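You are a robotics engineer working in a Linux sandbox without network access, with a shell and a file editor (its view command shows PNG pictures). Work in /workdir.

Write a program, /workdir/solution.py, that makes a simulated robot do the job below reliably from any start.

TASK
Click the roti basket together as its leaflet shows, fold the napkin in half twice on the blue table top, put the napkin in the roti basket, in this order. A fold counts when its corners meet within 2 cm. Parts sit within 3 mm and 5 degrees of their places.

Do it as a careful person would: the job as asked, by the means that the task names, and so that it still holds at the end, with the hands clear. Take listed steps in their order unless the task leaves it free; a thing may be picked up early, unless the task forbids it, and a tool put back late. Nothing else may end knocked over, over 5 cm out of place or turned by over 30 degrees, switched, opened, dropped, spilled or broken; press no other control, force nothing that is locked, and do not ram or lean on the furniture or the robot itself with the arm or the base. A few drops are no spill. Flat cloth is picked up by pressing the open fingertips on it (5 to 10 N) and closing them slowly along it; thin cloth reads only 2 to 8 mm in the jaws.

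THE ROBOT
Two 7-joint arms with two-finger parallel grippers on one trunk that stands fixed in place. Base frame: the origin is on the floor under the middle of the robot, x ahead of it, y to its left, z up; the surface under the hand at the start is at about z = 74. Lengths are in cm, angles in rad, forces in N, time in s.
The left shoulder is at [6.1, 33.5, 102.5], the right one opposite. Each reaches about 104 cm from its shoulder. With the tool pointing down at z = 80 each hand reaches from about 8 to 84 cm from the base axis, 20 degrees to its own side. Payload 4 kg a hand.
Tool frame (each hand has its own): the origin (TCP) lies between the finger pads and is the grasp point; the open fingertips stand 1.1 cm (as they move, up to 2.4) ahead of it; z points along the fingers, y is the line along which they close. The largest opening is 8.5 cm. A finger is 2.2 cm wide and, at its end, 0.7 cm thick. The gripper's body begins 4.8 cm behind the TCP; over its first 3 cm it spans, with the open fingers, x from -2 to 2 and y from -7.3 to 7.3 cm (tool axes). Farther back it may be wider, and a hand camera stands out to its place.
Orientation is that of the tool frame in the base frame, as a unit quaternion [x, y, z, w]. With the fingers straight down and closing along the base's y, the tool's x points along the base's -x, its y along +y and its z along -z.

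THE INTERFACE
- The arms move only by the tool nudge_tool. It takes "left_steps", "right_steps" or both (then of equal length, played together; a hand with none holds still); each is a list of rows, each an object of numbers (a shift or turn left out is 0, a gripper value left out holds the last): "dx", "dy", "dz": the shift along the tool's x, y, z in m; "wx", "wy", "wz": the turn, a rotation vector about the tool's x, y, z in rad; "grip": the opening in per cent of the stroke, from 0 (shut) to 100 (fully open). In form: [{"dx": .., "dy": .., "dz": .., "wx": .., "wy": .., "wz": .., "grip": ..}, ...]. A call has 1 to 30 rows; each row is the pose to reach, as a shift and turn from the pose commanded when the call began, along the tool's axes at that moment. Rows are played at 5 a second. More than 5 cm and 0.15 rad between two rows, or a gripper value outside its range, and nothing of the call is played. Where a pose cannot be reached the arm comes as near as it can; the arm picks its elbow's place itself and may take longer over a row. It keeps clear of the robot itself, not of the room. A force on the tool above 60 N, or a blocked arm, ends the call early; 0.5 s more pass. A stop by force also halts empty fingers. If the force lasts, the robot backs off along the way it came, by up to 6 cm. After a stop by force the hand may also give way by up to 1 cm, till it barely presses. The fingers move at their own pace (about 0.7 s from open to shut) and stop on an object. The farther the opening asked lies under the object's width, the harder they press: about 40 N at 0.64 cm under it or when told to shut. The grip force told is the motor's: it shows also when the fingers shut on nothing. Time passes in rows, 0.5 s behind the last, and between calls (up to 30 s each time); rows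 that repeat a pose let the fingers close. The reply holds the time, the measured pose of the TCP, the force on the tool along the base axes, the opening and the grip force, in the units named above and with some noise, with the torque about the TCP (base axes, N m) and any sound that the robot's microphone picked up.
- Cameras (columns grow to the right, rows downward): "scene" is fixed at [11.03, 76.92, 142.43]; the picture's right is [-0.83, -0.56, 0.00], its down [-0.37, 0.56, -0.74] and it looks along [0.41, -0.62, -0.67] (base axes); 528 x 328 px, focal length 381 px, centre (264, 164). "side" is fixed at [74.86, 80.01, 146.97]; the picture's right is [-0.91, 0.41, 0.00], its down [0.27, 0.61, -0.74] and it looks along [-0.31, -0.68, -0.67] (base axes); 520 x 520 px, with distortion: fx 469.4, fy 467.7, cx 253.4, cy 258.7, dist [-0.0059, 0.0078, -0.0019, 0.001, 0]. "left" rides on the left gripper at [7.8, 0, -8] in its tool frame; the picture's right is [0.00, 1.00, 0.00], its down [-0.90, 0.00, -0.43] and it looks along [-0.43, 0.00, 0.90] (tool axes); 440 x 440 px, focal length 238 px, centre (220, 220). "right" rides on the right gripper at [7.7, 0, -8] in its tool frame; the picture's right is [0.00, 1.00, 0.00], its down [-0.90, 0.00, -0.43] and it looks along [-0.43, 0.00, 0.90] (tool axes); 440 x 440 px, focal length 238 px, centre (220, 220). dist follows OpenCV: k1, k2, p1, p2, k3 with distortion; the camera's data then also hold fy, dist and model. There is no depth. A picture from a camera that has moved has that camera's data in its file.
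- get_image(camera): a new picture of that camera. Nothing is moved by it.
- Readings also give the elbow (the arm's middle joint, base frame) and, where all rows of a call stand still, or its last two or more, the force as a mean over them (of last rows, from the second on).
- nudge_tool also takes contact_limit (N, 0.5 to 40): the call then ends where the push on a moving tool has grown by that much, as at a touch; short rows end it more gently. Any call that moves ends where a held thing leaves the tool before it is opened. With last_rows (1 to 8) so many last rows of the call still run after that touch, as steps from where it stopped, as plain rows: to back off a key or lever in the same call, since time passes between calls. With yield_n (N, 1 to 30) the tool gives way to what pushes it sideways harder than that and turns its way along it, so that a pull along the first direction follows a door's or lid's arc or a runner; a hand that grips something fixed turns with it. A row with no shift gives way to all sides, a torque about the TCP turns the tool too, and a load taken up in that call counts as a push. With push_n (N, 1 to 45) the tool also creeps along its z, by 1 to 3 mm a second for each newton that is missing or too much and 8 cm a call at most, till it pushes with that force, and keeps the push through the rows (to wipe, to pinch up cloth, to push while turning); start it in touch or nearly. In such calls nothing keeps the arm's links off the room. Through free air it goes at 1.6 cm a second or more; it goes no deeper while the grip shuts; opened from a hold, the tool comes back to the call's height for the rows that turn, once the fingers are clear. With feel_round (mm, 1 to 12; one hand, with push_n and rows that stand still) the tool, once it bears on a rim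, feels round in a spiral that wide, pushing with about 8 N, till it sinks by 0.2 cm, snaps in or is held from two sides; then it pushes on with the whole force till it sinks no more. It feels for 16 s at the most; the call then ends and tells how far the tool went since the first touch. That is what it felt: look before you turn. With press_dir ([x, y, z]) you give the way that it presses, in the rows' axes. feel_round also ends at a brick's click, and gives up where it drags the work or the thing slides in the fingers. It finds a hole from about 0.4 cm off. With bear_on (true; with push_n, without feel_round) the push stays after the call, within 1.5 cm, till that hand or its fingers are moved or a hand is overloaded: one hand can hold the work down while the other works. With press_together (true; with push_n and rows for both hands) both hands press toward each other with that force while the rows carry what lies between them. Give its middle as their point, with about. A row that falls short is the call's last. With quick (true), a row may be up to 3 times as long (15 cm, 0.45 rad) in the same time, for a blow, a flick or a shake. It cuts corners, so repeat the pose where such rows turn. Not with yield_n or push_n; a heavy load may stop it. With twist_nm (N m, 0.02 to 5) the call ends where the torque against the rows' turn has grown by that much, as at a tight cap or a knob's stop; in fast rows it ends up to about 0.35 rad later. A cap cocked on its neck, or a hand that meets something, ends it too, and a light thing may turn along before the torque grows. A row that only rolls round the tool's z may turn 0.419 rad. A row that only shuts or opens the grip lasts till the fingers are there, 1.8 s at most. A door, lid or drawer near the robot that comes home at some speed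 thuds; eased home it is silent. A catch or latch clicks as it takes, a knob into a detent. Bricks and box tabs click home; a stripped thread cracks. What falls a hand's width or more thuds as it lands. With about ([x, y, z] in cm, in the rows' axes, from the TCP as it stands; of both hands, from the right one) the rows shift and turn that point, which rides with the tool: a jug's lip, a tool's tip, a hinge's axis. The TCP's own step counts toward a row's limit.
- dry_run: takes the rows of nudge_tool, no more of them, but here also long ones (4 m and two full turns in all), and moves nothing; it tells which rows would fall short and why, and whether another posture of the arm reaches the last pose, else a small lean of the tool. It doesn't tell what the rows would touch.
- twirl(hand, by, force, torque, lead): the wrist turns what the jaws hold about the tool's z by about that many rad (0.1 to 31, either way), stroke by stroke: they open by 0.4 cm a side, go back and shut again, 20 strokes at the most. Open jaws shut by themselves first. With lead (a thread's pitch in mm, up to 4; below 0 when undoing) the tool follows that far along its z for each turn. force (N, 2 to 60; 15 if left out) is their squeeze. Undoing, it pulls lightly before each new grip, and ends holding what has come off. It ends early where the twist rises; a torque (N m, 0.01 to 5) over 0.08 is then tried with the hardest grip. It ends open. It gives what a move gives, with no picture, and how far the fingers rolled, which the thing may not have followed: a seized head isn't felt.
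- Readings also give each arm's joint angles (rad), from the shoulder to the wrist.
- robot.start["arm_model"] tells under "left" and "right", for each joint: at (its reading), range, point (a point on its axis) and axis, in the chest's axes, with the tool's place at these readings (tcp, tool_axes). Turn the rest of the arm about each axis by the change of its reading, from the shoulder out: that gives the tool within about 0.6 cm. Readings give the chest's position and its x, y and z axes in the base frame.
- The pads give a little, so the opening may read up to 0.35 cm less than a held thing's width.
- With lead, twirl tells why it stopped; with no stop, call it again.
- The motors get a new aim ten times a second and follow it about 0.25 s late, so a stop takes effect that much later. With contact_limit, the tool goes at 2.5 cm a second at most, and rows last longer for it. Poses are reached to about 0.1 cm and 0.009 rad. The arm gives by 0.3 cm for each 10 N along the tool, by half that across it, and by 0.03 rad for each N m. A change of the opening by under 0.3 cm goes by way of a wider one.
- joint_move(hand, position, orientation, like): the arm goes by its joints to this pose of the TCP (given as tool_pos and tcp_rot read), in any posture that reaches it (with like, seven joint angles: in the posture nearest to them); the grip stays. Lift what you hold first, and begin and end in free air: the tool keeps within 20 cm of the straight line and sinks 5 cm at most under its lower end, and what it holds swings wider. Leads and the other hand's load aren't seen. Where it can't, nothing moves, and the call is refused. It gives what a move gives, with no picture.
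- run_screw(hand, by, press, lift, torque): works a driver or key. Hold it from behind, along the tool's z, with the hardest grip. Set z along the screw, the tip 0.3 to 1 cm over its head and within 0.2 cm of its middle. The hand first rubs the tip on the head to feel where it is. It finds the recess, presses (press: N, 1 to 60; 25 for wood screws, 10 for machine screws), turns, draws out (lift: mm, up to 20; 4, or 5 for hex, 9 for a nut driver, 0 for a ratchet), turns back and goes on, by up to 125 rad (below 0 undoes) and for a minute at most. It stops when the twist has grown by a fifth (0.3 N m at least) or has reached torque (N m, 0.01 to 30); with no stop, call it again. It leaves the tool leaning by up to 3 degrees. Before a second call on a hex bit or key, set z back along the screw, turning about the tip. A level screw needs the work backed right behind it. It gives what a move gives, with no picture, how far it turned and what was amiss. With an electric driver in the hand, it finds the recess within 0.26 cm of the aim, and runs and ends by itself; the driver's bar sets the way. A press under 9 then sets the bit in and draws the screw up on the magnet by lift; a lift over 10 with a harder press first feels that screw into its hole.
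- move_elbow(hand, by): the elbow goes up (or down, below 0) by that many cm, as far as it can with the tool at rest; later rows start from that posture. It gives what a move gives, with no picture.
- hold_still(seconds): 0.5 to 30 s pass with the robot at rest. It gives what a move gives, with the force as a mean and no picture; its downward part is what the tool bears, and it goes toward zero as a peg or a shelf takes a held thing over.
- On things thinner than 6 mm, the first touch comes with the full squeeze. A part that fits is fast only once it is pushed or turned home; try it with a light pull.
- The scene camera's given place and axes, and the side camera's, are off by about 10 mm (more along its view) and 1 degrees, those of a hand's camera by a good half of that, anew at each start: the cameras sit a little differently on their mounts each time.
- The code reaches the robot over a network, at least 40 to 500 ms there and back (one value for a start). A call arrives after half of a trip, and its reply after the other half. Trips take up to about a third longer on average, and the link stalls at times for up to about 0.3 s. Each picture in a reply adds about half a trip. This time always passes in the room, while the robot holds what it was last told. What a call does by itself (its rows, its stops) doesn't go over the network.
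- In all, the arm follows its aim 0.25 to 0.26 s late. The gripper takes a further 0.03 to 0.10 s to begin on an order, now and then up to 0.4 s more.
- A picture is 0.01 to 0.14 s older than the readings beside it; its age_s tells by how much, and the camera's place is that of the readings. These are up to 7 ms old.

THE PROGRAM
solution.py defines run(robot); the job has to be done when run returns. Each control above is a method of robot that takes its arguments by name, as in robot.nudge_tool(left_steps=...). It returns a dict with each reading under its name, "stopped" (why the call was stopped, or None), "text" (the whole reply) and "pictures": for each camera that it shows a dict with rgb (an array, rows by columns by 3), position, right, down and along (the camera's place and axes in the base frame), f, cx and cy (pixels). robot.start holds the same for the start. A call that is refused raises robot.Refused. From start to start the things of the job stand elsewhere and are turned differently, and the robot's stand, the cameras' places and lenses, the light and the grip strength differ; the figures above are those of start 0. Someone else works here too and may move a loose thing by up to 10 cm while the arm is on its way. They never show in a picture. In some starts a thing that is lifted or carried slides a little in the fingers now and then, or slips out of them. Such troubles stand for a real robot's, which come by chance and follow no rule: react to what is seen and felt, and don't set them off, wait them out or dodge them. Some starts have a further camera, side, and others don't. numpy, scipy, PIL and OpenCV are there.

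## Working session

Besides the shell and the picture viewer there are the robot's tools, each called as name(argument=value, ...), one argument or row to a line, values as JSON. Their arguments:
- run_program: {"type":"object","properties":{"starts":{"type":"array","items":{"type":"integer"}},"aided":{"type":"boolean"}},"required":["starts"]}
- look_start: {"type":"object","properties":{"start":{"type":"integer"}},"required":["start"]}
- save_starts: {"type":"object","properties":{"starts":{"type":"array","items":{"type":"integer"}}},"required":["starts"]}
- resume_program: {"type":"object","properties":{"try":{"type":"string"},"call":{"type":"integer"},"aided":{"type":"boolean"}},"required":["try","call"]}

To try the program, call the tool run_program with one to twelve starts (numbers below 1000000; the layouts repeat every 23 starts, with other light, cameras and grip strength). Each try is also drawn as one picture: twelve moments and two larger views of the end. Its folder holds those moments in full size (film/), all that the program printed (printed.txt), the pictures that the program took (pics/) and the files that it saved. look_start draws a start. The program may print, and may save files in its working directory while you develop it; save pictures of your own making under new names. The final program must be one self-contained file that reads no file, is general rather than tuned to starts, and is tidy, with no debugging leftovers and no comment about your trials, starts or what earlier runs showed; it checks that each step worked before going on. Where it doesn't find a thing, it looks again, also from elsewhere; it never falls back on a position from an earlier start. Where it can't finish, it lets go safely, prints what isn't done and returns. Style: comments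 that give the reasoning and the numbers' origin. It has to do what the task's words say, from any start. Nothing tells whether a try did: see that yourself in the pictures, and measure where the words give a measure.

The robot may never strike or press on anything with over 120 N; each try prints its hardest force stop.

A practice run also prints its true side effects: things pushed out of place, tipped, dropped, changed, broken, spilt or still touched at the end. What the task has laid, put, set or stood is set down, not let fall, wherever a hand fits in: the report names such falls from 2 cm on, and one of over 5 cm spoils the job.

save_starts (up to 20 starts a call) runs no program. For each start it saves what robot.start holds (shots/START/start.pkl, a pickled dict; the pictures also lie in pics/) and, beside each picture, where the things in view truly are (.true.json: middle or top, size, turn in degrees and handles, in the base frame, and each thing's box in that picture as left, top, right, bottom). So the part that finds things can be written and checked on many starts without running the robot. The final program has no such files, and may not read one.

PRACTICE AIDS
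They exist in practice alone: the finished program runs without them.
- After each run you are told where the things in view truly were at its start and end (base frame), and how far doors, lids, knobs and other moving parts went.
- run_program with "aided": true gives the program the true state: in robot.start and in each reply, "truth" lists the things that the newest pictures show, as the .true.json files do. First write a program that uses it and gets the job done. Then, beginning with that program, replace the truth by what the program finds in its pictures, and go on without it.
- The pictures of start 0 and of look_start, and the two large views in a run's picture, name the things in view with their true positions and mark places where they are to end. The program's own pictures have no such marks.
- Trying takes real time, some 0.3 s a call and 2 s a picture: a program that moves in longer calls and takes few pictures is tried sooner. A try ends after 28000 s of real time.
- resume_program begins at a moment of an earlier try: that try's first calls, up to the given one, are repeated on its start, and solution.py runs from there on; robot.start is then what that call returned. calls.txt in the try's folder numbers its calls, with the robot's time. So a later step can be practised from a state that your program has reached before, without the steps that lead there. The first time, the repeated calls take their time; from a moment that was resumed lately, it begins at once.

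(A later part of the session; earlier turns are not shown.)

```bash
cd /workdir && ./L 036 7 9 13 16 18 19 | grep -v sight
```

```text
#### 7
mount left [-0.36  0.47 -2.01 -0.39  0.38  0.37] 40.2
mount right [ 0.33 -0.55  1.53  0.01  0.56 -0.14] 60.2
E 34.5 -68.0 leaf [(array([77.91,  2.99, 74.  ]), (84.0))] {'name': 'roti basket leaflet', 'centre': [87.6, 2.2, 87.3], 'size': [42.0, 19.3, 26.5], 'yaw': -97.0, 'tilt': 
== grid   right t 78 cost  0.54 at [48.1 22.1]   30 lean x 10 y  6 cam   30->   5 to [ 56.5 -42.8  75.2]    5 
   016 refine grid sup 1.00 moved 0.00 err [0.05 0.06 0.06] -0.4 tilt 0.0/0
   017 refine grid sup 0.99 moved 0.03 err [0.07 0.05 0.08] -0.4 tilt 0.0/0
   018 pick grid sup 0.97 moved 0.10 err [0.14 0.09 0.02] -0.4 tilt 0.0/0
   grip 0.41 22.2
   019 held [0.96, 0.96, 0.96, 0.96, 0.96, 0.96] change [-0.    0.    0.   -0.05 -0.    0.05] err [0.05 0.11 0.  ] -0.2 tilt 0.7/1
   020 refine basket sup 1.00 moved 0.13 err [-0.07  0.1   0.  ] -0.1 tilt 0.0/0
    ! r 117.0 [ 56.08 -43.02  77.88] F [0.5, 0.4, 1.5] S 7 (right hand):  by as much as was asked; the commanded pose now lies on th
RES grid OK short 0.06->0.06 F [0.5, 0.4, 1.5] true [ 0.04 -0.17  0.1 ] 0 tilt 0
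== grid   left  t 119 cost  0.76 at [48.  43.8]  -49 lean x  0 y  0 cam  -49->   0 to [48.5 18.  74.8]    0 STOP
   022 refine grid sup 1.00 moved 0.03 err [-0.01  0.1   0.03] 0.5 tilt 0.0/0
   023 refine grid sup 0.99 moved 0.02 err [0.01 0.08 0.02] 0.5 tilt 0.0/0
   024 pick grid sup 0.98 moved 0.08 err [-0.07  0.08 -0.06] 0.4 tilt 0.0/0
   grip 0.36 22.0
== grid   right t 145 cost  0.19 at [48.5 18. ]    0 lean x  0 y  0 cam    0->   5 to [ 55.7 -32.7  75.2]    5 
   025 refine grid sup 1.00 moved 0.01 err [-0.01 -0.09  0.06] 0.0 tilt 0.0/0
   026 refine grid sup 0.98 moved 0.05 err [-0.   -0.05  0.09] 0.0 tilt 0.0/0
   027 pick grid sup 0.96 moved 0.21 err [-0.03 -0.16  0.09] -0.0 tilt 0.0/0
   grip 0.4 22.0
   028 held [0.86, 0.86, 0.78, 0.76, 0.85, 0.86] change [-0.    0.01 -0.   -0.06  0.   -0.  ] err [-0.11 -0.1   0.01] -0.1 tilt 0.3/0
   029 refine basket sup 0.62 moved 0.05 err [-0.08  0.11  0.05] 0.3 tilt 0.0/0
RES grid OK short 0.04->0.04 F [-0.6, -0.3, 0.9] true [ 0.04 -0.03  0.1 ] 0 tilt 0
== trim   right t 178 cost  0.10 at [ 39.7 -29.9]   89 lean x -0 y  0 cam   89->  95 to [ 46.  -38.6  79. ]   95 
   031 refine trim sup 1.00 moved 0.01 err [-0.13  0.01  0.04] -0.2 tilt 0.0/0
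   032 refine trim sup 1.00 moved 0.03 err [-0.14  0.02  0.07] -0.2 tilt 0.0/0
   033 pick trim sup 0.99 moved 0.09 err [-0.11  0.   -0.02] -0.0 tilt 0.1/0
   grip 1.2 25.7
   034 held [0.99, 0.99, 0.79, 0.99, 0.99, 0.99] change [ 0.01  0.   -0.02  0.    0.21  0.  ] err [-0.13  0.08 -0.03] 0.1 tilt 0.5/0
   035 refine basket sup 0.66 moved 0.09 err [-0.11  0.06  0.12] 0.1 tilt 0.1/0
    ! r 198.5 [ 45.95 -38.61  80.31] F [-1.2, -0.1, 7.3]  ['heard: snap']
RES trim OK short -0.01->-0.15 F [-0.4, -0.3, 1.4] true [ 0.02 -0.01  0.  ] 0 tilt 0
== trim   right t 202 cost  1.62 at [ 87.3 -26.9]  160 lean x 31 y -2 cam  -26->  90 to [ 72.5 -26.   75.3]  -90 STOP
   037 refine trim sup 0.82 moved 0.02 err [-0.05  0.13  0.03] -0.4 tilt 0.0/0
   038 refine trim sup 0.74 moved 0.02 err [-0.06  0.13  0.04] -0.3 tilt 0.0/0
   grip 1.18 26.2
== trim   right t 230 cost  0.14 at [ 72.5 -26. ]  -90 lean x  0 y  0 cam  -90-> -85 to [ 66.1 -36.8  79.1]  -85 
   040 refine trim sup 1.00 moved 0.01 err [0.11 0.   0.06] -0.2 tilt 0.0/0
   041 refine trim sup 1.00 moved 0.01 err [0.1  0.01 0.05] -0.2 tilt 0.0/0
   042 pick trim sup 0.97 moved 0.02 err [ 0.11  0.02 -0.04] -0.2 tilt 0.0/0
   grip 1.22 25.7
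   043 held [0.71, 0.79, 0.54, 0.44, 0.79, 0.68] change [ 0.01 -0.   -0.03 -0.01 -0.08  0.02] err [ 0.13 -0.05 -0.05] 0.2 tilt 0.2/0
   044 refine basket sup 0.66 moved 0.07 err [-0.18  0.03  0.13] 0.1 tilt 0.1/0
    ! r 254.9 [ 66.2  -36.89  80.23] F [-3.7, -0.4, 7.9]  ['heard: snap']
RES trim OK short -0.04->-0.17 F [-0.3, 0.0, 0.1] true [-0.12  0.02  0.  ] 0 tilt 0
   046 refine basket sup 0.69 moved 0.10 err [-0.11  0.1   0.11] 0.1 tilt 0.1/0
   047 refine basket sup 0.52 moved 0.10 err [-0.04  0.17  0.11] -0.0 tilt 0.1/0
   048 refine basket sup 0.65 moved 0.13 err [0.11 0.11 0.05] -0.4 tilt 0.0/0
== handle right t 281 cost  1.85 at [67.8 26.7]    0 lean x 25 y 23 cam  169->  71 to [ 66.5 -36.3  82.1]  -97 
   049 refine handle sup 0.63 moved 0.40 err [ 0.12  0.14 -0.  ] -0.1 tilt 0.0/0
   050 refine handle sup 0.63 moved 0.05 err [0.17 0.12 0.01] 0.1 tilt 0.0/0
   051 pick handle sup 0.53 moved 0.11 err [ 0.26  0.11 -0.05] -0.4 tilt 0.8/1
   grip 0.98 26.0
   052 held [0.62, 0.63, 0.52, 0.31, 0.63, 0.65] change [-0.01  0.    0.13  0.53 -1.33  0.33] err [ 0.12 -0.    0.04] -0.8 tilt 1.1/1
   053 refine basket sup 0.00 moved 0.00 err [0.11 0.11 0.05] -0.4 tilt 0.0/0
   054 refine basket sup 0.86 moved 0.02 err [0.02 0.2  0.08] -0.6 tilt 0.0/0
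    ! r 327.7 [ 66.03 -35.8   84.19] F [0.8, 0.0, 0.2] S 12 (right hand):  by as much as was asked; the commanded pose now lies on t
RES handle NO short 1.14->1.14 F [0.8, 0.0, 0.2] true [0.13 0.03 1.2 ] 0 tilt 1
   056 held [0.64, 0.64, 0.38, 0.48, 0.65, 0.64] change [-0.05 -0.01  0.04  0.03 -0.6   0.05] err [0.08 0.02 0.05] -0.8 tilt 0.6/1
   057 refine basket sup 0.00 moved 0.00 err [0.02 0.2  0.08] -0.6 tilt 0.0/0
   058 refine basket sup 0.68 moved 0.02 err [-0.03  0.23  0.09] -0.3 tilt 0.0/0
    ! r 357.8 [ 66.   -35.71  83.98] F [0.1, -0.2, 0.4] S 11 (right hand):  by as much as was asked; the commanded pose now lies on t
RES handle NO short 0.92->0.92 F [0.1, -0.2, 0.4] true [ 0.14 -0.06  1.1 ] -1 tilt 1
   060 held [0.66, 0.63, 0.59, 0.35, 0.63, 0.63] change [ 0.   -0.03  0.12  1.04 -0.48  0.03] err [0.03 0.   0.03] 0.7 tilt 1.0/1
   061 refine basket sup 0.00 moved 0.00 err [0.08 0.15 0.09] -0.3 tilt 0.0/0
   062 refine basket sup 0.69 moved 0.02 err [0.06 0.27 0.11] -0.1 tilt 0.0/0
    ! r 386.2 [ 65.94 -35.57  84.19] F [0.1, 0.9, 0.4] S 11 (right hand):  by as much as was asked; the commanded pose now lies on t
RES handle NO short 1.26->1.26 F [0.1, 0.9, 0.4] true [0.32 0.06 1.3 ] -1 tilt 1
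   064 held [0.62, 0.62, 0.15, 0.6, 0.6, 0.64] change [-0.04 -0.03  0.06  0.07 -0.17 -0.31] err [0.01 0.09 0.1 ] -0.5 tilt 0.3/1
   065 refine basket sup 0.00 moved 0.00 err [0.06 0.27 0.11] -0.1 tilt 0.0/0
   066 refine basket sup 0.50 moved 0.03 err [0.06 0.14 0.12] -0.0 tilt 0.0/0
    ! r 416.5 [ 66.01 -35.73  83.86] F [-0.8, -0.4, -0.1] S 13 (right hand):  by as much as was asked; the commanded pose now lies on t
RES handle NO short 0.96->0.96 F [-0.8, -0.4, -0.1] true [-0.25 -0.09  1.  ] -1 tilt 1
   068 held [0.62, 0.62, 0.3, 0.67, 0.6, 0.6] change [-0.03 -0.02  0.03  0.06  0.   -0.18] err [ 0.05 -0.03  0.13] -0.1 tilt 0.4/1
   069 refine basket sup 0.00 moved 0.00 err [ 0.09 -0.06  0.12] -0.0 tilt 0.0/0
   070 refine basket sup 0.52 moved 0.01 err [0.   0.16 0.13] 0.3 tilt 0.0/0
    ! r 446.0 [ 65.98 -35.4   83.01] F [0.4, -0.1, 0.3] S 15 (right hand):  by as much as was asked; the commanded pose now lies on t ['heard: snap']
RES handle OK short 0.11->0.11 F [0.4, -0.1, 0.3] true [-0.06  0.03  0.  ] 0 tilt 1
== handle left  t 449 cost  1.26 at [67.8 33.7]    0 lean x 15 y 14 cam   -4->-101 to [ 44.7 -33.3  82.2]  -97 
   072 refine handle sup 0.80 moved 0.08 err [-0.11 -0.13 -0.  ] 0.1 tilt 0.0/0
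   073 refine handle sup 0.78 moved 0.02 err [-0.13 -0.14  0.  ] 0.1 tilt 0.0/0
   074 pick handle sup 0.95 moved 0.09 err [-0.12 -0.13 -0.1 ] -0.0 tilt 1.2/1
   grip 0.99 25.5
   075 held [0.9, 0.9, 0.92, 0.83, 0.91, 0.92] change [ 0.01 -0.01  0.02  0.36 -0.05  0.2 ] err [-0.01 -0.02 -0.05] 0.2 tilt 1.4/1
   076 refine basket sup 0.66 moved 0.21 err [-0.13 -0.1   0.17] -0.3 tilt 0.1/0
    ! l 474.7 [ 44.32 -33.01  84.29] F [0.6, 0.9, 0.5] S 10 (left hand):  by as much as was asked; the commanded pose now lies on th
RES handle NO short 0.80->0.80 F [0.6, 0.9, 0.5] true [-0.05  0.06  1.  ] 0 tilt 0
   078 held [0.91, 0.91, 0.87, 0.87, 0.91, 0.91] change [ 0.    0.   -0.   -0.02 -0.01  0.01] err [ 0.07 -0.03 -0.03] -0.1 tilt 0.2/0
   079 refine basket sup 0.61 moved 0.25 err [-0.29  0.1   0.16] 1.0 tilt 0.1/0
    ! l 482.1 [ 43.99 -33.12  84.54] F [0.6, 0.2, 0.9] S 9 (left hand):  by as much as was asked; the commanded pose now lies on the
RES handle NO short 1.03->1.03 F [0.6, 0.2, 0.9] true [-0.18  0.34  1.2 ] 1 tilt 0
   081 held [0.9, 0.9, 0.89, 0.87, 0.91, 0.92] change [ 0.   -0.    0.    0.02  0.03  0.03] err [ 0.03 -0.05  0.01] 0.4 tilt 0.1/0
   082 refine basket sup 0.61 moved 0.27 err [-0.12 -0.11  0.17] -0.2 tilt 0.2/0
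    ! l 492.0 [ 44.32 -33.05  83.38] F [-0.7, 2.0, 6.8]  ['heard: snap']
RES handle OK short -0.02->-0.09 F [1.0, 0.3, 0.2] true [ 0.06 -0.03  0.  ] 0 tilt 0
DONE 499.9
#### 9
mount left [-0.31 -0.2  -0.2   0.45 -0.15  0.25] 37.7
mount right [0.82 0.17 0.07 0.54 0.78 0.18] 57.9
E 39.5 -71.0 leaf [(array([ 87.59, -13.53,  74.  ]), (87.0))] {'name': 'roti basket leaflet', 'centre': [97.2, -14.0, 87.3], 'size': [42.0, 19.3, 26.5], 'yaw': -93.0, 'ti
== grid   right t 87 cost  0.32 at [55.4 14.2]    0 lean x 12 y  0 cam    0->  20 to [ 67.3 -45.1  75.2]   20 
   017 refine grid sup 1.00 moved 0.01 err [ 0.11 -0.07  0.07] 0.1 tilt 0.0/0
   018 refine grid sup 0.97 moved 0.01 err [ 0.12 -0.06  0.07] 0.1 tilt 0.0/0
   019 pick grid sup 0.97 moved 0.12 err [ 0.07 -0.07 -0.03] -0.6 tilt 0.0/0
   grip 0.39 28.2
    ! r 105.2 [55.25 14.16 79.45] F [0.2, 0.4, 0.7] S 1 (right hand): the held thing left the tool; the commanded pose is now the
it slipped out of the fingers; looking again
== grid   right t 118 cost  0.32 at [55.4 14. ]   -1 lean x 12 y -0 cam   -1->  20 to [ 67.2 -45.1  75.2]   20 
   022 refine grid sup 1.00 moved 0.03 err [ 0.04 -0.07  0.04] -0.6 tilt 0.0/0
   023 refine grid sup 0.98 moved 0.04 err [ 0.06 -0.06  0.08] -0.6 tilt 0.0/0
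   024 pick grid sup 0.96 moved 0.16 err [ 0.04 -0.12 -0.02] -0.6 tilt 0.0/0
   grip 0.41 28.1
   025 held [0.96, 0.96, 0.96, 0.8, 0.96, 0.96] change [-0.07 -0.01 -0.44 -0.24  3.46 -0.  ] err [-0.03 -0.13  0.07] -0.4 tilt 3.3/3
   026 refine basket sup 0.71 moved 0.16 err [0.19 0.02 0.08] -0.9 tilt 0.0/0
   027 refine basket sup 0.98 moved 0.02 err [0.2  0.   0.09] -0.8 tilt 0.0/0
    ! r 150.8 [ 66.8  -45.19  78.49] F [-0.2, 0.5, -0.5] S 6 (right hand):  by as much as was asked; the commanded pose now lies on th
RES grid OK short 0.03->0.03 F [-0.2, 0.5, -0.5] true [-0.13 -0.04  0.  ] -1 tilt 0
== grid   left  t 153 cost  0.64 at [56.9 32.6]   57 lean x  0 y  0 cam   57->   0 to [53.5 14.  74.8]    0 STOP
   029 refine grid sup 1.00 moved 0.06 err [0.07 0.11 0.12] 0.1 tilt 0.1/0
   030 refine grid sup 0.28 moved 0.51 err [-1.25 -4.97  0.15] -0.5 tilt 0.1/0
== grid   left  t 164 cost  0.64 at [57.3 33. ]   53 lean x -0 y -0 cam   53->   0 to [53.5 14.  74.8]    0 STOP
   031 refine grid sup 1.00 moved 0.02 err [0.05 0.08 0.16] -0.5 tilt 0.0/0
== grid   left  t 167 cost  0.71 at [54. 37.]   53 lean x -0 y -0 cam   53->   0 to [53.5 14.  74.8]    0 STOP
   032 refine grid sup 1.00 moved 0.01 err [0.05 0.09 0.17] -0.5 tilt 0.0/0
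   033 refine grid sup 0.99 moved 0.04 err [0.04 0.11 0.2 ] -0.5 tilt 0.0/0
   034 pick grid sup 0.98 moved 0.08 err [0.04 0.18 0.11] 0.2 tilt 0.0/0
   grip 0.4 28.8
    ! l 183.0 [53.66 13.98 81.63] F [0.2, 0.6, -2.8] S 3 (left hand): the held thing left the tool; the commanded pose is now the 
it slipped out of the fingers; looking again
== grid   right t 200 cost  0.13 at [53.4 13.3]   -1 lean x  0 y -0 cam   -1->  20 to [ 63.9 -35.6  75.2]   20 
   037 refine grid sup 1.00 moved 0.00 err [ 0.02 -0.09  0.06] -0.4 tilt 0.0/0
   038 refine grid sup 0.98 moved 0.03 err [ 0.02 -0.07  0.07] -0.4 tilt 0.0/0
   039 pick grid sup 0.95 moved 0.23 err [ 0.11 -0.1  -0.02] -0.7 tilt 0.0/0
   grip 0.37 28.1
   040 held [0.85, 0.85, 0.45, 0.71, 0.85, 0.85] change [ 0.    0.    0.   -0.08  0.03 -0.  ] err [ 0.04 -0.07  0.07] -0.0 tilt 0.1/0
   041 refine basket sup 0.92 moved 0.07 err [ 0.19 -0.07  0.11] -0.8 tilt 0.1/0
RES grid OK short -0.01->-0.01 F [-1.1, 0.2, 2.2] true [ 0.   -0.02  0.  ] -1 tilt 0
== trim   right t 232 cost  0.01 at [ 46.1 -37.3]  100 lean x  0 y  0 cam  -80-> -70 to [ 56.1 -43.9  79.1]  110 
   043 refine trim sup 1.00 moved 0.01 err [0.03 0.05 0.04] -0.7 tilt 0.0/0
   044 refine trim sup 1.00 moved 0.03 err [0.06 0.07 0.03] -0.7 tilt 0.0/0
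   045 pick trim sup 0.98 moved 0.04 err [ 0.04  0.1  -0.05] -0.3 tilt 0.0/0
   grip 1.19 32.5
   046 held [0.97, 0.97, 0.73, 0.97, 0.97, 0.73] change [0.   0.   0.04 0.04 0.24 0.06] err [0.09 0.02 0.05] -0.5 tilt 0.2/0
   047 refine basket sup 0.62 moved 0.09 err [ 0.12 -0.09  0.07] -0.5 tilt 0.1/0
    ! r 251.2 [ 56.03 -43.91  80.17] F [0.2, 0.2, 0.6]  ['heard: snap']
RES trim OK short -0.04->-0.04 F [0.2, 0.2, 0.6] true [-0.04 -0.03  0.  ] 0 tilt 0
== trim   right t 254 cost  2.38 at [ 81.5 -12.4]   81 lean x 21 y  7 cam   84->  90 to [ 45.5 -12.   75.3]   90 STOP
   049 refine trim sup 1.00 moved 0.01 err [-0.05 -0.05  0.04] -0.5 tilt 0.0/0
   050 refine trim sup 0.89 moved 0.03 err [-0.07 -0.08  0.05] -0.4 tilt 0.0/0
    ! r 265.8 [ 80.26 -12.77  76.96] F [1.0, -0.2, 0.7] S 6 (right hand):  by as much as was asked; the commanded pose now lies on th
    ! r 268.0 [ 80.27 -12.78  76.9 ] F [-0.5, -0.3, 0.6] S 2 (right hand):  by as much as was asked; the commanded pose now lies on th
   grip 1.29 31.6
    ! r 280.0 [ 45.43 -12.5   77.31] F [-0.1, 1.2, 1.7] S 10 (right hand):  by as much as was asked; the commanded pose now lies on t
== trim   right t 283 cost  1.01 at [ 45.5 -12. ]   90 lean x -0 y-10 cam   90-> 111 to [ 75.  -36.8  79. ]  111 
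   052 refine trim sup 0.95 moved 0.00 err [-0.08 -0.11  0.05] -0.1 tilt 0.0/0
   053 refine trim sup 0.95 moved 0.03 err [-0.06 -0.12  0.06] -0.1 tilt 0.1/0
   054 pick trim sup 0.94 moved 0.14 err [-0.07 -0.17 -0.04] -0.3 tilt 0.1/1
   grip 1.21 31.7
   055 held [0.99, 0.94, 0.74, 0.74, 0.94, 0.94] change [-0.   -0.    0.01 -0.03 -0.03 -0.09] err [-0.11 -0.04  0.08] -0.7 tilt 0.1/1
   056 refine basket sup 0.64 moved 0.06 err [0.1  0.   0.09] -0.5 tilt 0.1/0
    ! r 304.2 [ 74.74 -36.27  80.21] F [-1.1, 0.0, 8.2]  ['heard: snap']
RES trim OK short -0.07->-0.15 F [1.0, -0.3, 2.2] true [ 0.01 -0.06  0.  ] 0 tilt 0
   058 refine basket sup 0.83 moved 0.03 err [0.17 0.01 0.12] -0.5 tilt 0.1/0
   059 refine basket sup 0.55 moved 0.01 err [0.17 0.02 0.11] -0.4 tilt 0.1/0
   060 refine basket sup 0.85 moved 0.23 err [ 0.12 -0.17  0.11] -0.4 tilt 0.0/0
== handle right t 329 cost  1.80 at [72.8 21.7]    0 lean x 35 y 12 cam  170->  72 to [ 71.5 -38.1  82.2]  -97 
   061 refine handle sup 0.66 moved 0.44 err [ 0.22 -0.05 -0.01] -0.3 tilt 0.0/0
   062 refine handle sup 0.74 moved 0.02 err [ 0.22 -0.05  0.01] -0.3 tilt 0.0/0
   063 pick handle sup 0.57 moved 0.06 err [ 0.23  0.01 -0.07] -1.2 tilt 2.1/2
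   grip 0.99 31.5
   064 held [0.53, 0.71, 0.26, 0.41, 0.7, 0.72] change [ -0.41  -0.02   0.18   0.61 -11.1   -2.17] err [-0.35  0.07  0.36] -0.9 tilt 11.5/5
   065 refine basket sup 0.40 moved 0.73 err [0.21 0.56 0.1 ] -0.3 tilt 0.1/0
   066 refine basket sup 0.76 moved 0.08 err [0.13 0.57 0.1 ] -0.8 tilt 0.0/0
< truncated lines 177-296 >
...'heard: snap']
RES trim OK short -0.07->-0.20 F [0.3, 0.3, 2.6] true [-0.08 -0.03  0.  ] 0 tilt 0
   050 refine basket sup 0.75 moved 0.02 err [ 0.07 -0.12  0.1 ] 0.7 tilt 0.1/0
   051 refine basket sup 0.58 moved 0.10 err [ 0.08 -0.02  0.1 ] 0.5 tilt 0.1/0
   052 refine basket sup 0.67 moved 0.01 err [-0.01 -0.17  0.06] 0.6 tilt 0.1/0
== handle right t 300 cost  1.83 at [67.9 26.8]    0 lean x 25 y 23 cam  169->  72 to [ 66.6 -35.1  82.1]  -96 
   053 refine handle sup 0.64 moved 0.19 err [ 0.09 -0.08 -0.  ] -0.0 tilt 0.0/0
   054 refine handle sup 0.57 moved 0.03 err [ 0.12 -0.07 -0.01] 0.0 tilt 0.0/0
   055 pick handle sup 0.43 moved 0.28 err [ 0.07 -0.24 -0.08] -0.8 tilt 3.1/3
   grip 0.96 32.1
   056 held [0.6, 0.63, 0.16, 0.32, 0.6, 0.59] change [-0.01  0.01  0.07  0.94 -1.67  0.57] err [ 0.25 -0.14  0.06] -0.7 tilt 4.4/3
   057 refine basket sup 0.19 moved 0.15 err [-0.06 -0.02  0.06] 0.0 tilt 0.1/0
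   058 refine basket sup 0.79 moved 0.04 err [-0.06 -0.08  0.09] -0.0 tilt 0.0/0
    ! r 347.3 [ 66.29 -34.54  84.16] F [0.1, 0.5, -0.4] S 13 (right hand):  by as much as was asked; the commanded pose now lies on t
RES handle NO short 1.13->1.13 F [0.1, 0.5, -0.4] true [-0.15 -0.08  1.2 ] -1 tilt 2
   060 held [0.68, 0.68, 0.36, 0.4, 0.7, 0.68] change [-0.05 -0.01  0.03 -0.16 -0.63 -0.09] err [ 0.23 -0.06  0.04] -0.1 tilt 0.3/2
   061 refine basket sup 0.00 moved 0.00 err [ 0.06 -0.26  0.09] -1.0 tilt 0.0/0
   062 refine basket sup 0.62 moved 0.03 err [-0.13 -0.11  0.13] -0.4 tilt 0.1/0
    ! r 376.8 [ 66.25 -34.43  84.1 ] F [-0.8, -0.3, 1.6] S 13 (right hand):  by as much as was asked; the commanded pose now lies on t
RES handle NO short 1.07->1.07 F [-0.8, -0.3, 1.6] true [-0.15 -0.08  1.1 ] 0 tilt 2
   064 held [0.72, 0.72, 0.35, 0.55, 0.69, 0.71] change [-0.03  0.   -0.01 -0.02 -0.32  0.03] err [ 0.27 -0.03  0.02] -0.5 tilt 0.3/3
   065 refine basket sup 0.00 moved 0.00 err [-0.12 -0.21  0.13] -0.4 tilt 0.1/0
   066 refine basket sup 0.60 moved 0.04 err [-0.12 -0.17  0.14] 0.1 tilt 0.1/0
    ! r 407.3 [ 66.11 -34.3   84.11] F [1.0, 1.1, 0.0] S 12 (right hand):  by as much as was asked; the commanded pose now lies on t
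RES handle NO short 1.02->1.02 F [1.0, 1.1, 0.0] true [-0.05 -0.07  1.1 ] 0 tilt 3
   068 held [0.64, 0.72, 0.32, 0.65, 0.72, 0.75] change [ 0.06  0.03 -0.09 -0.2  -0.25  0.09] err [ 0.33 -0.03 -0.07] 0.1 tilt 0.6/3
   069 refine basket sup 0.00 moved 0.00 err [-0.01 -0.26  0.14] 0.1 tilt 0.1/0
   070 refine basket sup 0.62 moved 0.04 err [-0.12 -0.13  0.16] 0.3 tilt 0.1/0
    ! r 441.3 [ 66.18 -33.83  83.03] F [-0.8, 1.3, 11.7]  ['heard: snap']
RES handle OK short 0.06->-0.11 F [-0.8, -0.1, 1.5] true [-0.05 -0.05 -0.2 ] 0 tilt 1
== handle left  t 445 cost  1.18 at [67.9 33.8]    0 lean x 15 y 14 cam   -4->-100 to [ 44.6 -32.3  82.2]  -96 
   072 refine handle sup 0.72 moved 0.19 err [0.1  0.05 0.  ] -0.6 tilt 0.0/0
   073 refine handle sup 0.80 moved 0.08 err [0.02 0.05 0.01] -0.2 tilt 0.0/0
   074 pick handle sup 0.91 moved 0.06 err [ 0.03  0.1  -0.08] -0.2 tilt 1.1/1
   grip 0.96 32.0
   075 held [0.96, 0.97, 0.93, 0.95, 0.95, 0.95] change [ 0.01 -0.03  0.03 -0.08 -0.16  0.03] err [-0.12  0.08 -0.  ] -0.3 tilt 1.3/1
   076 refine basket sup 0.69 moved 0.33 err [-0.02 -0.01  0.15] 0.0 tilt 0.1/0
   077 refine basket sup 0.71 moved 0.04 err [-0.06 -0.01  0.14] 0.2 tilt 0.1/0
    ! l 474.6 [ 44.6  -31.71  83.19] F [-0.5, -0.4, 0.3]  ['heard: snap']
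RES handle OK short -0.09->-0.09 F [-0.5, -0.4, 0.3] true [-0.03 -0.04  0.  ] 0 tilt 0
DONE 482.1
#### 18
mount left [ 0.15  0.22 -1.08 -0.16  0.47 -0.55] 36.8
mount right [ 0.18  0.49  0.53  0.05 -0.02  0.36] 55.4
E 25.5 -73.0 leaf [(array([70.79, -6.  , 74.  ]), (92.99999999999999))] {'name': 'roti basket leaflet', 'centre': [80.6, -5.7, 87.3], 'size': [42.0, 19.3, 26.5], 'yaw': -
== grid   right t 83 cost  0.38 at [56.5 13.6]    1 lean x 12 y  0 cam    1-> -98 to [ 54.5 -46.   75.2]  -98 
   017 refine grid sup 1.00 moved 0.03 err [0.   0.1  0.04] 0.4 tilt 0.0/0
   018 refine grid sup 0.99 moved 0.04 err [-0.03  0.08  0.05] 0.3 tilt 0.0/0
   019 pick grid sup 0.96 moved 0.03 err [-0.02  0.11 -0.03] 0.4 tilt 0.0/0
   grip 0.38 21.4
   020 held [0.98, 0.98, 0.98, 0.98, 0.98, 0.98] change [-0.   -0.    0.01  0.11 -0.   -0.01] err [-0.17  0.05  0.02] 0.3 tilt 0.5/0
   021 refine basket sup 0.80 moved 0.10 err [-0.08 -0.17  0.08] 0.2 tilt 0.0/0
    ! r 115.2 [ 54.52 -45.43  78.  ] F [0.0, 0.1, 0.6] S 7 (right hand):  by as much as was asked; the commanded pose now lies on th
RES grid OK short 0.12->0.12 F [0.0, 0.1, 0.6] true [0.07 0.21 0.2 ] 0 tilt 2
== grid   right t 118 cost  1.36 at [38.8 33.3]   23 lean x 11 y  5 cam -157->  82 to [ 44.5 -44.8  75.2]  -98 
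   023 refine grid sup 1.00 moved 0.01 err [-0.03 -0.08  0.07] 0.3 tilt 0.1/0
   024 refine grid sup 0.98 moved 0.06 err [-0.06 -0.04  0.1 ] 0.3 tilt 0.1/0
   grip 0.0 19.4
the fingers missed a grid; looking again
== grid   left  t 150 cost  0.47 at [44.1 36.7]   22 lean x  0 y  0 cam   22->   0 to [41.5 14.  74.8]    0 STOP
   027 refine grid sup 0.99 moved 0.00 err [0.07 0.14 0.07] 0.4 tilt 0.0/0
   028 refine grid sup 0.97 moved 0.01 err [0.06 0.15 0.08] 0.4 tilt 0.0/0
   029 pick grid sup 0.98 moved 0.05 err [0.07 0.04 0.08] -0.3 tilt 0.1/0
   grip 0.4 21.6
== grid   right t 174 cost  0.07 at [41.5 14. ]    0 lean x  0 y  0 cam    0->  82 to [ 44.6 -44.7  75.2]   82 
   030 refine grid sup 1.00 moved 0.01 err [-0.05 -0.03  0.04] -0.0 tilt 0.0/0
   031 refine grid sup 1.00 moved 0.04 err [-0.01 -0.04  0.06] -0.1 tilt 0.0/0
   032 pick grid sup 0.97 moved 0.16 err [-0.01 -0.07 -0.02] 0.2 tilt 0.0/0
   grip 0.41 21.6
   033 held [0.87, 0.87, 0.8, 0.83, 0.87, 0.87] change [ 0.01  0.    0.01 -0.09  0.05 -0.05] err [-0.11  0.03  0.04] 0.3 tilt 0.2/0
   034 refine basket sup 0.92 moved 0.06 err [ 0.   -0.08  0.07] 0.3 tilt 0.1/0
    ! r 204.3 [ 44.63 -44.34  77.71] F [1.0, 0.5, 0.3] S 6 (right hand):  by as much as was asked; the commanded pose now lies on th
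RES grid OK short 0.01->0.01 F [1.0, 0.5, 0.3] true [-0.  -0.   0.1] 0 tilt 0
== trim   right t 207 cost  0.80 at [ 32. -39.]   79 lean x  2 y 10 cam -101->  -8 to [ 50.9 -35.3  79. ]  172 
   036 refine trim sup 1.00 moved 0.00 err [-0.03 -0.05  0.05] -0.2 tilt 0.0/0
   037 refine trim sup 1.00 moved 0.09 err [-0.1   0.02  0.06] -0.2 tilt 0.0/0
   038 pick trim sup 0.94 moved 0.19 err [-0.09  0.   -0.03] -0.1 tilt 0.0/0
   grip 1.21 25.0
   039 held [0.98, 0.98, 0.73, 0.98, 0.98, 0.98] change [-0.    0.   -0.01 -0.   -0.11 -0.06] err [-0.03  0.07 -0.01] 0.5 tilt 0.2/0
   040 refine basket sup 0.00 moved 0.00 err [ 0.   -0.08  0.07] 0.3 tilt 0.1/0
   041 refine basket sup 0.84 moved 0.02 err [-0.03 -0.13  0.05] 0.3 tilt 0.1/0
    ! r 253.6 [ 51.39 -35.46  81.46] F [0.0, -0.3, 0.8] S 14 (right hand):  by as much as was asked; the commanded pose now lies on t
RES trim NO short 0.79->0.79 F [0.0, -0.3, 0.8] true [-0.09 -0.15  0.8 ] 0 tilt 0
   043 held [0.98, 0.98, 0.73, 0.98, 0.98, 0.98] change [-0.   -0.   -0.01 -0.01 -0.11 -0.05] err [-0.04  0.12 -0.01] 0.4 tilt 0.4/0
   044 refine basket sup 0.00 moved 0.00 err [-0.03 -0.13  0.05] 0.3 tilt 0.1/0
   045 refine basket sup 0.72 moved 0.03 err [-0.02 -0.14  0.02] 0.4 tilt 0.1/0
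    ! r 284.8 [ 51.48 -35.39  80.58] F [-1.5, 1.0, 6.5]  ['heard: snap']
RES trim OK short 0.01->-0.11 F [-0.8, -0.5, 2.2] true [-0.02  0.07  0.  ] 0 tilt 0
== trim   right t 288 cost  0.07 at [ 69.2 -44.2]   84 lean x  0 y -0 cam  -96->  -8 to [ 48.2 -55.5  79. ]  172 
   047 refine trim sup 1.00 moved 0.00 err [ 0.1  -0.06  0.05] 0.0 tilt 0.0/0
   048 refine trim sup 1.00 moved 0.04 err [ 0.11 -0.02  0.06] 0.0 tilt 0.0/0
   049 pick trim sup 0.97 moved 0.11 err [ 0.17 -0.   -0.04] 0.1 tilt 0.0/0
   grip 1.19 24.6
   050 held [0.97, 0.97, 0.97, 0.97, 0.97, 0.97] change [-0.   -0.01 -0.01  0.01 -0.06 -0.03] err [ 0.03 -0.03 -0.05] 0.4 tilt 0.6/1
   051 refine basket sup 0.53 moved 0.07 err [ 0.02 -0.08  0.02] 0.3 tilt 0.1/0
    ! r 310.5 [ 48.25 -55.62  80.14] F [-2.1, 1.1, 7.9]  ['heard: snap']
RES trim OK short 0.05->-0.06 F [-0.1, 0.7, -0.7] true [ 0.12 -0.05  0.  ] 0 tilt 0
   053 refine basket sup 0.60 moved 0.16 err [ 0.   -0.09  0.03] 0.2 tilt 0.2/0
   054 refine basket sup 0.66 moved 0.07 err [ 0.01 -0.16  0.05] 0.4 tilt 0.2/0
   055 refine basket sup 0.58 moved 0.02 err [-0.   -0.09  0.07] -0.2 tilt 0.0/0
== handle right t 333 cost  0.95 at [58.  21.9]    0 lean x 15 y 14 cam   -4->  79 to [ 42.9 -35.9  82.1]   83 
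   056 refine handle sup 0.81 moved 0.23 err [-0.05 -0.16 -0.  ] 0.0 tilt 0.0/0
   057 refine handle sup 0.78 moved 0.05 err [-0.05 -0.11  0.  ] 0.2 tilt 0.0/0
   058 pick handle sup 0.87 moved 0.04 err [-0.02  0.    0.02] 0.1 tilt 0.3/0
   grip 1.01 24.8
   059 held [0.93, 0.91, 0.92, 0.72, 0.87, 0.92] change [-0.01 -0.02 -0.03  0.55 -0.16  0.38] err [-0.09  0.06 -0.09] 0.8 tilt 0.4/0
   060 refine basket sup 0.55 moved 0.27 err [ 0.09 -0.35  0.07] -0.3 tilt 0.0/0
    ! r 355.8 [ 43.4  -36.67  84.63] F [-0.5, -0.3, 0.3] S 8 (right hand):  by as much as was asked; the commanded pose now lies on th
RES handle NO short 1.15->1.15 F [-0.5, -0.3, 0.3] true [-0.2  -0.24  1.2 ] -1 tilt 0
   062 held [0.95, 0.95, 0.84, 0.69, 0.88, 0.92] change [-0.    0.03 -0.1  -0.16 -0.13 -0.04] err [-0.08  0.09 -0.14] 0.5 tilt 0.6/0
   063 refine basket sup 0.60 moved 0.06 err [ 0.14 -0.32  0.07] 0.0 tilt 0.0/0
    ! r 361.9 [ 43.39 -36.61  84.64] F [0.4, 0.1, -0.4] S 8 (right hand):  by as much as was asked; the commanded pose now lies on th
RES handle NO short 1.03->1.03 F [0.4, 0.1, -0.4] true [-0.21 -0.15  1.2 ] 0 tilt 0
   065 held [0.92, 0.91, 0.79, 0.75, 0.88, 0.91] change [-0.01  0.01 -0.02 -0.04 -0.   -0.02] err [-0.1   0.09 -0.17] -0.1 tilt 0.3/0
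   066 refine basket sup 0.56 moved 0.09 err [ 0.09 -0.26  0.07] 0.3 tilt 0.0/0
    ! r 368.1 [ 43.32 -36.45  84.45] F [0.0, 0.3, 0.9] S 8 (right hand):  by as much as was asked; the commanded pose now lies on th
RES handle NO short 0.82->0.82 F [0.0, 0.3, 0.9] true [-0.13 -0.03  1.  ] 0 tilt 0
   068 held [0.93, 0.93, 0.88, 0.69, 0.89, 0.93] change [-0.   -0.    0.01  0.03  0.01  0.04] err [-0.08  0.11 -0.21] -0.0 tilt 0.3/0
   069 refine basket sup 0.64 moved 0.52 err [-0.19 -0.7   0.07] -2.3 tilt 0.0/0
    ! r 374.8 [ 43.19 -36.47  84.5 ] F [0.4, 0.5, 0.1] S 10 (right hand):  by as much as was asked; the commanded pose now lies on t
RES handle NO short 0.89->0.89 F [0.4, 0.5, 0.1] true [-0.14  0.06  1.1 ] -3 tilt 0
   071 held [0.92, 0.93, 0.79, 0.78, 0.91, 0.93] change [-0.   -0.    0.   -0.02 -0.06  0.02] err [-0.13 -0.01 -0.21] 0.8 tilt 0.3/0
   072 refine basket sup 0.56 moved 0.40 err [ 0.09 -0.33  0.07] -0.2 tilt 0.0/0
    ! r 381.4 [ 43.32 -36.58  84.55] F [-0.4, 0.4, 0.3] S 9 (right hand):  by as much as was asked; the commanded pose now lies on th
RES handle NO short 0.93->0.93 F [-0.4, 0.4, 0.3] true [-0.11 -0.13  1.1 ] -1 tilt 1
<run_path>.Trouble: a handle does not go into its place
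#### 19
mount left [-0.21  0.54 -0.35  0.06 -0.95 -0.28] 36.8
mount right [ 0.83 -0.33 -0.21  0.02  0.08  0.3 ] 56.0
E 35.0 -71.5 leaf [(array([76.36, -2.35, 74.  ]), (84.0))] {'name': 'roti basket leaflet', 'centre': [85.8, -3.3, 87.3], 'size': [42.0, 19.3, 26.5], 'yaw': -96.0, 'tilt':
== grid   right t 72 cost  0.03 at [47.  16.4]  173 lean x  0 y -0 cam   -7->  -1 to [ 57.1 -45.3  75.2]  179 
   016 refine grid sup 1.00 moved 0.01 err [0.   0.15 0.06] -0.3 tilt 0.0/0
   017 refine grid sup 0.99 moved 0.01 err [0.01 0.15 0.06] -0.2 tilt 0.0/0
   018 pick grid sup 0.95 moved 0.04 err [ 0.05  0.08 -0.04] -0.3 tilt 0.0/0
   grip 0.4 18.1
   019 held [0.97, 0.97, 0.88, 0.81, 0.97, 0.97] change [-0.   -0.    0.01  0.11 -0.09 -0.02] err [0.03 0.14 0.01] 0.2 tilt 0.1/0
   020 refine basket sup 0.85 moved 0.36 err [-0.13  0.05  0.04] -0.5 tilt 0.0/0
   021 refine basket sup 1.00 moved 0.04 err [-0.16  0.02  0.04] -0.4 tilt 0.0/0
RES grid OK short -0.01->-0.01 F [0.0, 0.3, 1.4] true [-0.01 -0.05  0.1 ] 0 tilt 0
== grid   left  t 111 cost  0.42 at [52.9 35. ]  105 lean x  0 y  0 cam  -75->  -0 to [49.  14.  74.8]  180 STOP
   023 refine grid sup 1.00 moved 0.01 err [-0.09  0.05  0.08] -0.4 tilt 0.0/0
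   024 refine grid sup 0.99 moved 0.02 err [-0.11  0.05  0.08] -0.4 tilt 0.0/0
   025 pick grid sup 0.99 moved 0.04 err [-0.12  0.09 -0.  ] 0.4 tilt 0.0/0
   grip 0.39 18.6
== grid   right t 137 cost  0.00 at [49. 14.]  180 lean x  0 y  0 cam   -0->  -1 to [ 57.5 -35.4  75.2]  179 
   026 refine grid sup 0.99 moved 0.00 err [-0.05 -0.09  0.05] 0.0 tilt 0.0/0
   027 refine grid sup 0.97 moved 0.03 err [-0.05 -0.1   0.03] 0.0 tilt 0.0/0
   028 pick grid sup 0.96 moved 0.13 err [-0.02 -0.12  0.02] 0.1 tilt 0.0/0
   grip 0.43 18.1
   029 held [0.88, 0.89, 0.77, 0.38, 0.89, 0.89] change [ 0.   -0.01 -0.01 -0.07  0.02 -0.03] err [ 0.02 -0.17 -0.07] -0.7 tilt 0.2/0
   030 refine basket sup 0.60 moved 0.22 err [ 0.04  0.03 -0.03] -0.5 tilt 0.0/0
   031 refine basket sup 0.73 moved 0.03 err [ 0.07  0.03 -0.05] -0.8 tilt 0.0/0
    ! r 167.6 [ 57.83 -35.8   77.94] F [-0.5, -0.2, 0.5] S 6 (right hand):  by as much as was asked; the commanded pose now lies on th
RES grid NO short 0.19->0.19 F [-0.5, -0.2, 0.5] true [ 0.12 -0.25  0.2 ] 0 tilt 2
   033 held [0.85, 0.87, 0.51, 0.7, 0.87, 0.87] change [ 0.    0.02 -0.    0.86  0.02 -0.01] err [-0.04 -0.11 -0.04] -0.7 tilt 0.6/1
   034 refine basket sup 0.69 moved 0.05 err [ 0.12  0.02 -0.04] -0.8 tilt 0.0/0
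    ! r 179.8 [ 57.8  -35.84  77.94] F [0.5, -0.5, 1.5] S 6 (right hand):  by as much as was asked; the commanded pose now lies on th
RES grid NO short 0.21->0.21 F [0.5, -0.5, 1.5] true [ 0.12 -0.25  0.2 ] -1 tilt 2
   036 held [0.87, 0.87, 0.76, 0.34, 0.87, 0.87] change [-0.    0.    0.01  0.39 -0.08  0.  ] err [-0.02 -0.14 -0.01] -0.7 tilt 0.2/0
   037 refine basket sup 0.70 moved 0.03 err [ 0.14  0.02 -0.06] -0.6 tilt 0.0/0
    ! r 192.0 [ 57.71 -35.88  77.94] F [-0.9, -0.2, -0.3] S 6 (right hand):  by as much as was asked; the commanded pose now lies on th
RES grid NO short 0.26->0.26 F [-0.9, -0.2, -0.3] true [ 0.02 -0.25  0.2 ] 0 tilt 2
   039 held [0.89, 0.89, 0.79, 0.72, 0.89, 0.89] change [ 0.   -0.   -0.    0.08 -0.07 -0.02] err [ 0.04 -0.18 -0.01] 0.2 tilt 0.3/0
   040 refine basket sup 0.73 moved 0.12 err [ 0.05  0.01 -0.06] -0.6 tilt 0.0/0
    ! r 204.0 [ 57.63 -36.07  77.94] F [-0.7, -0.5, 0.1] S 5 (right hand):  by as much as was asked; the commanded pose now lies on th
RES grid NO short 0.24->0.24 F [-0.7, -0.5, 0.1] true [ 0.02 -0.25  0.2 ] 0 tilt 2
   042 held [0.89, 0.89, 0.79, 0.73, 0.89, 0.89] change [-0.   -0.    0.    0.12  0.21  0.  ] err [-0.05 -0.15 -0.06] -0.5 tilt 0.2/0
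   043 refine basket sup 0.69 moved 0.05 err [ 0.1   0.01 -0.07] -0.7 tilt 0.0/0
    ! r 216.2 [ 57.8  -36.04  77.94] F [-0.3, 0.7, 0.4] S 6 (right hand):  by as much as was asked; the commanded pose now lies on th
RES grid NO short 0.22->0.22 F [-0.3, 0.7, 0.4] true [ 0.12 -0.25  0.2 ] 0 tilt 2
<run_path>.Trouble: a grid does not go into its place
```

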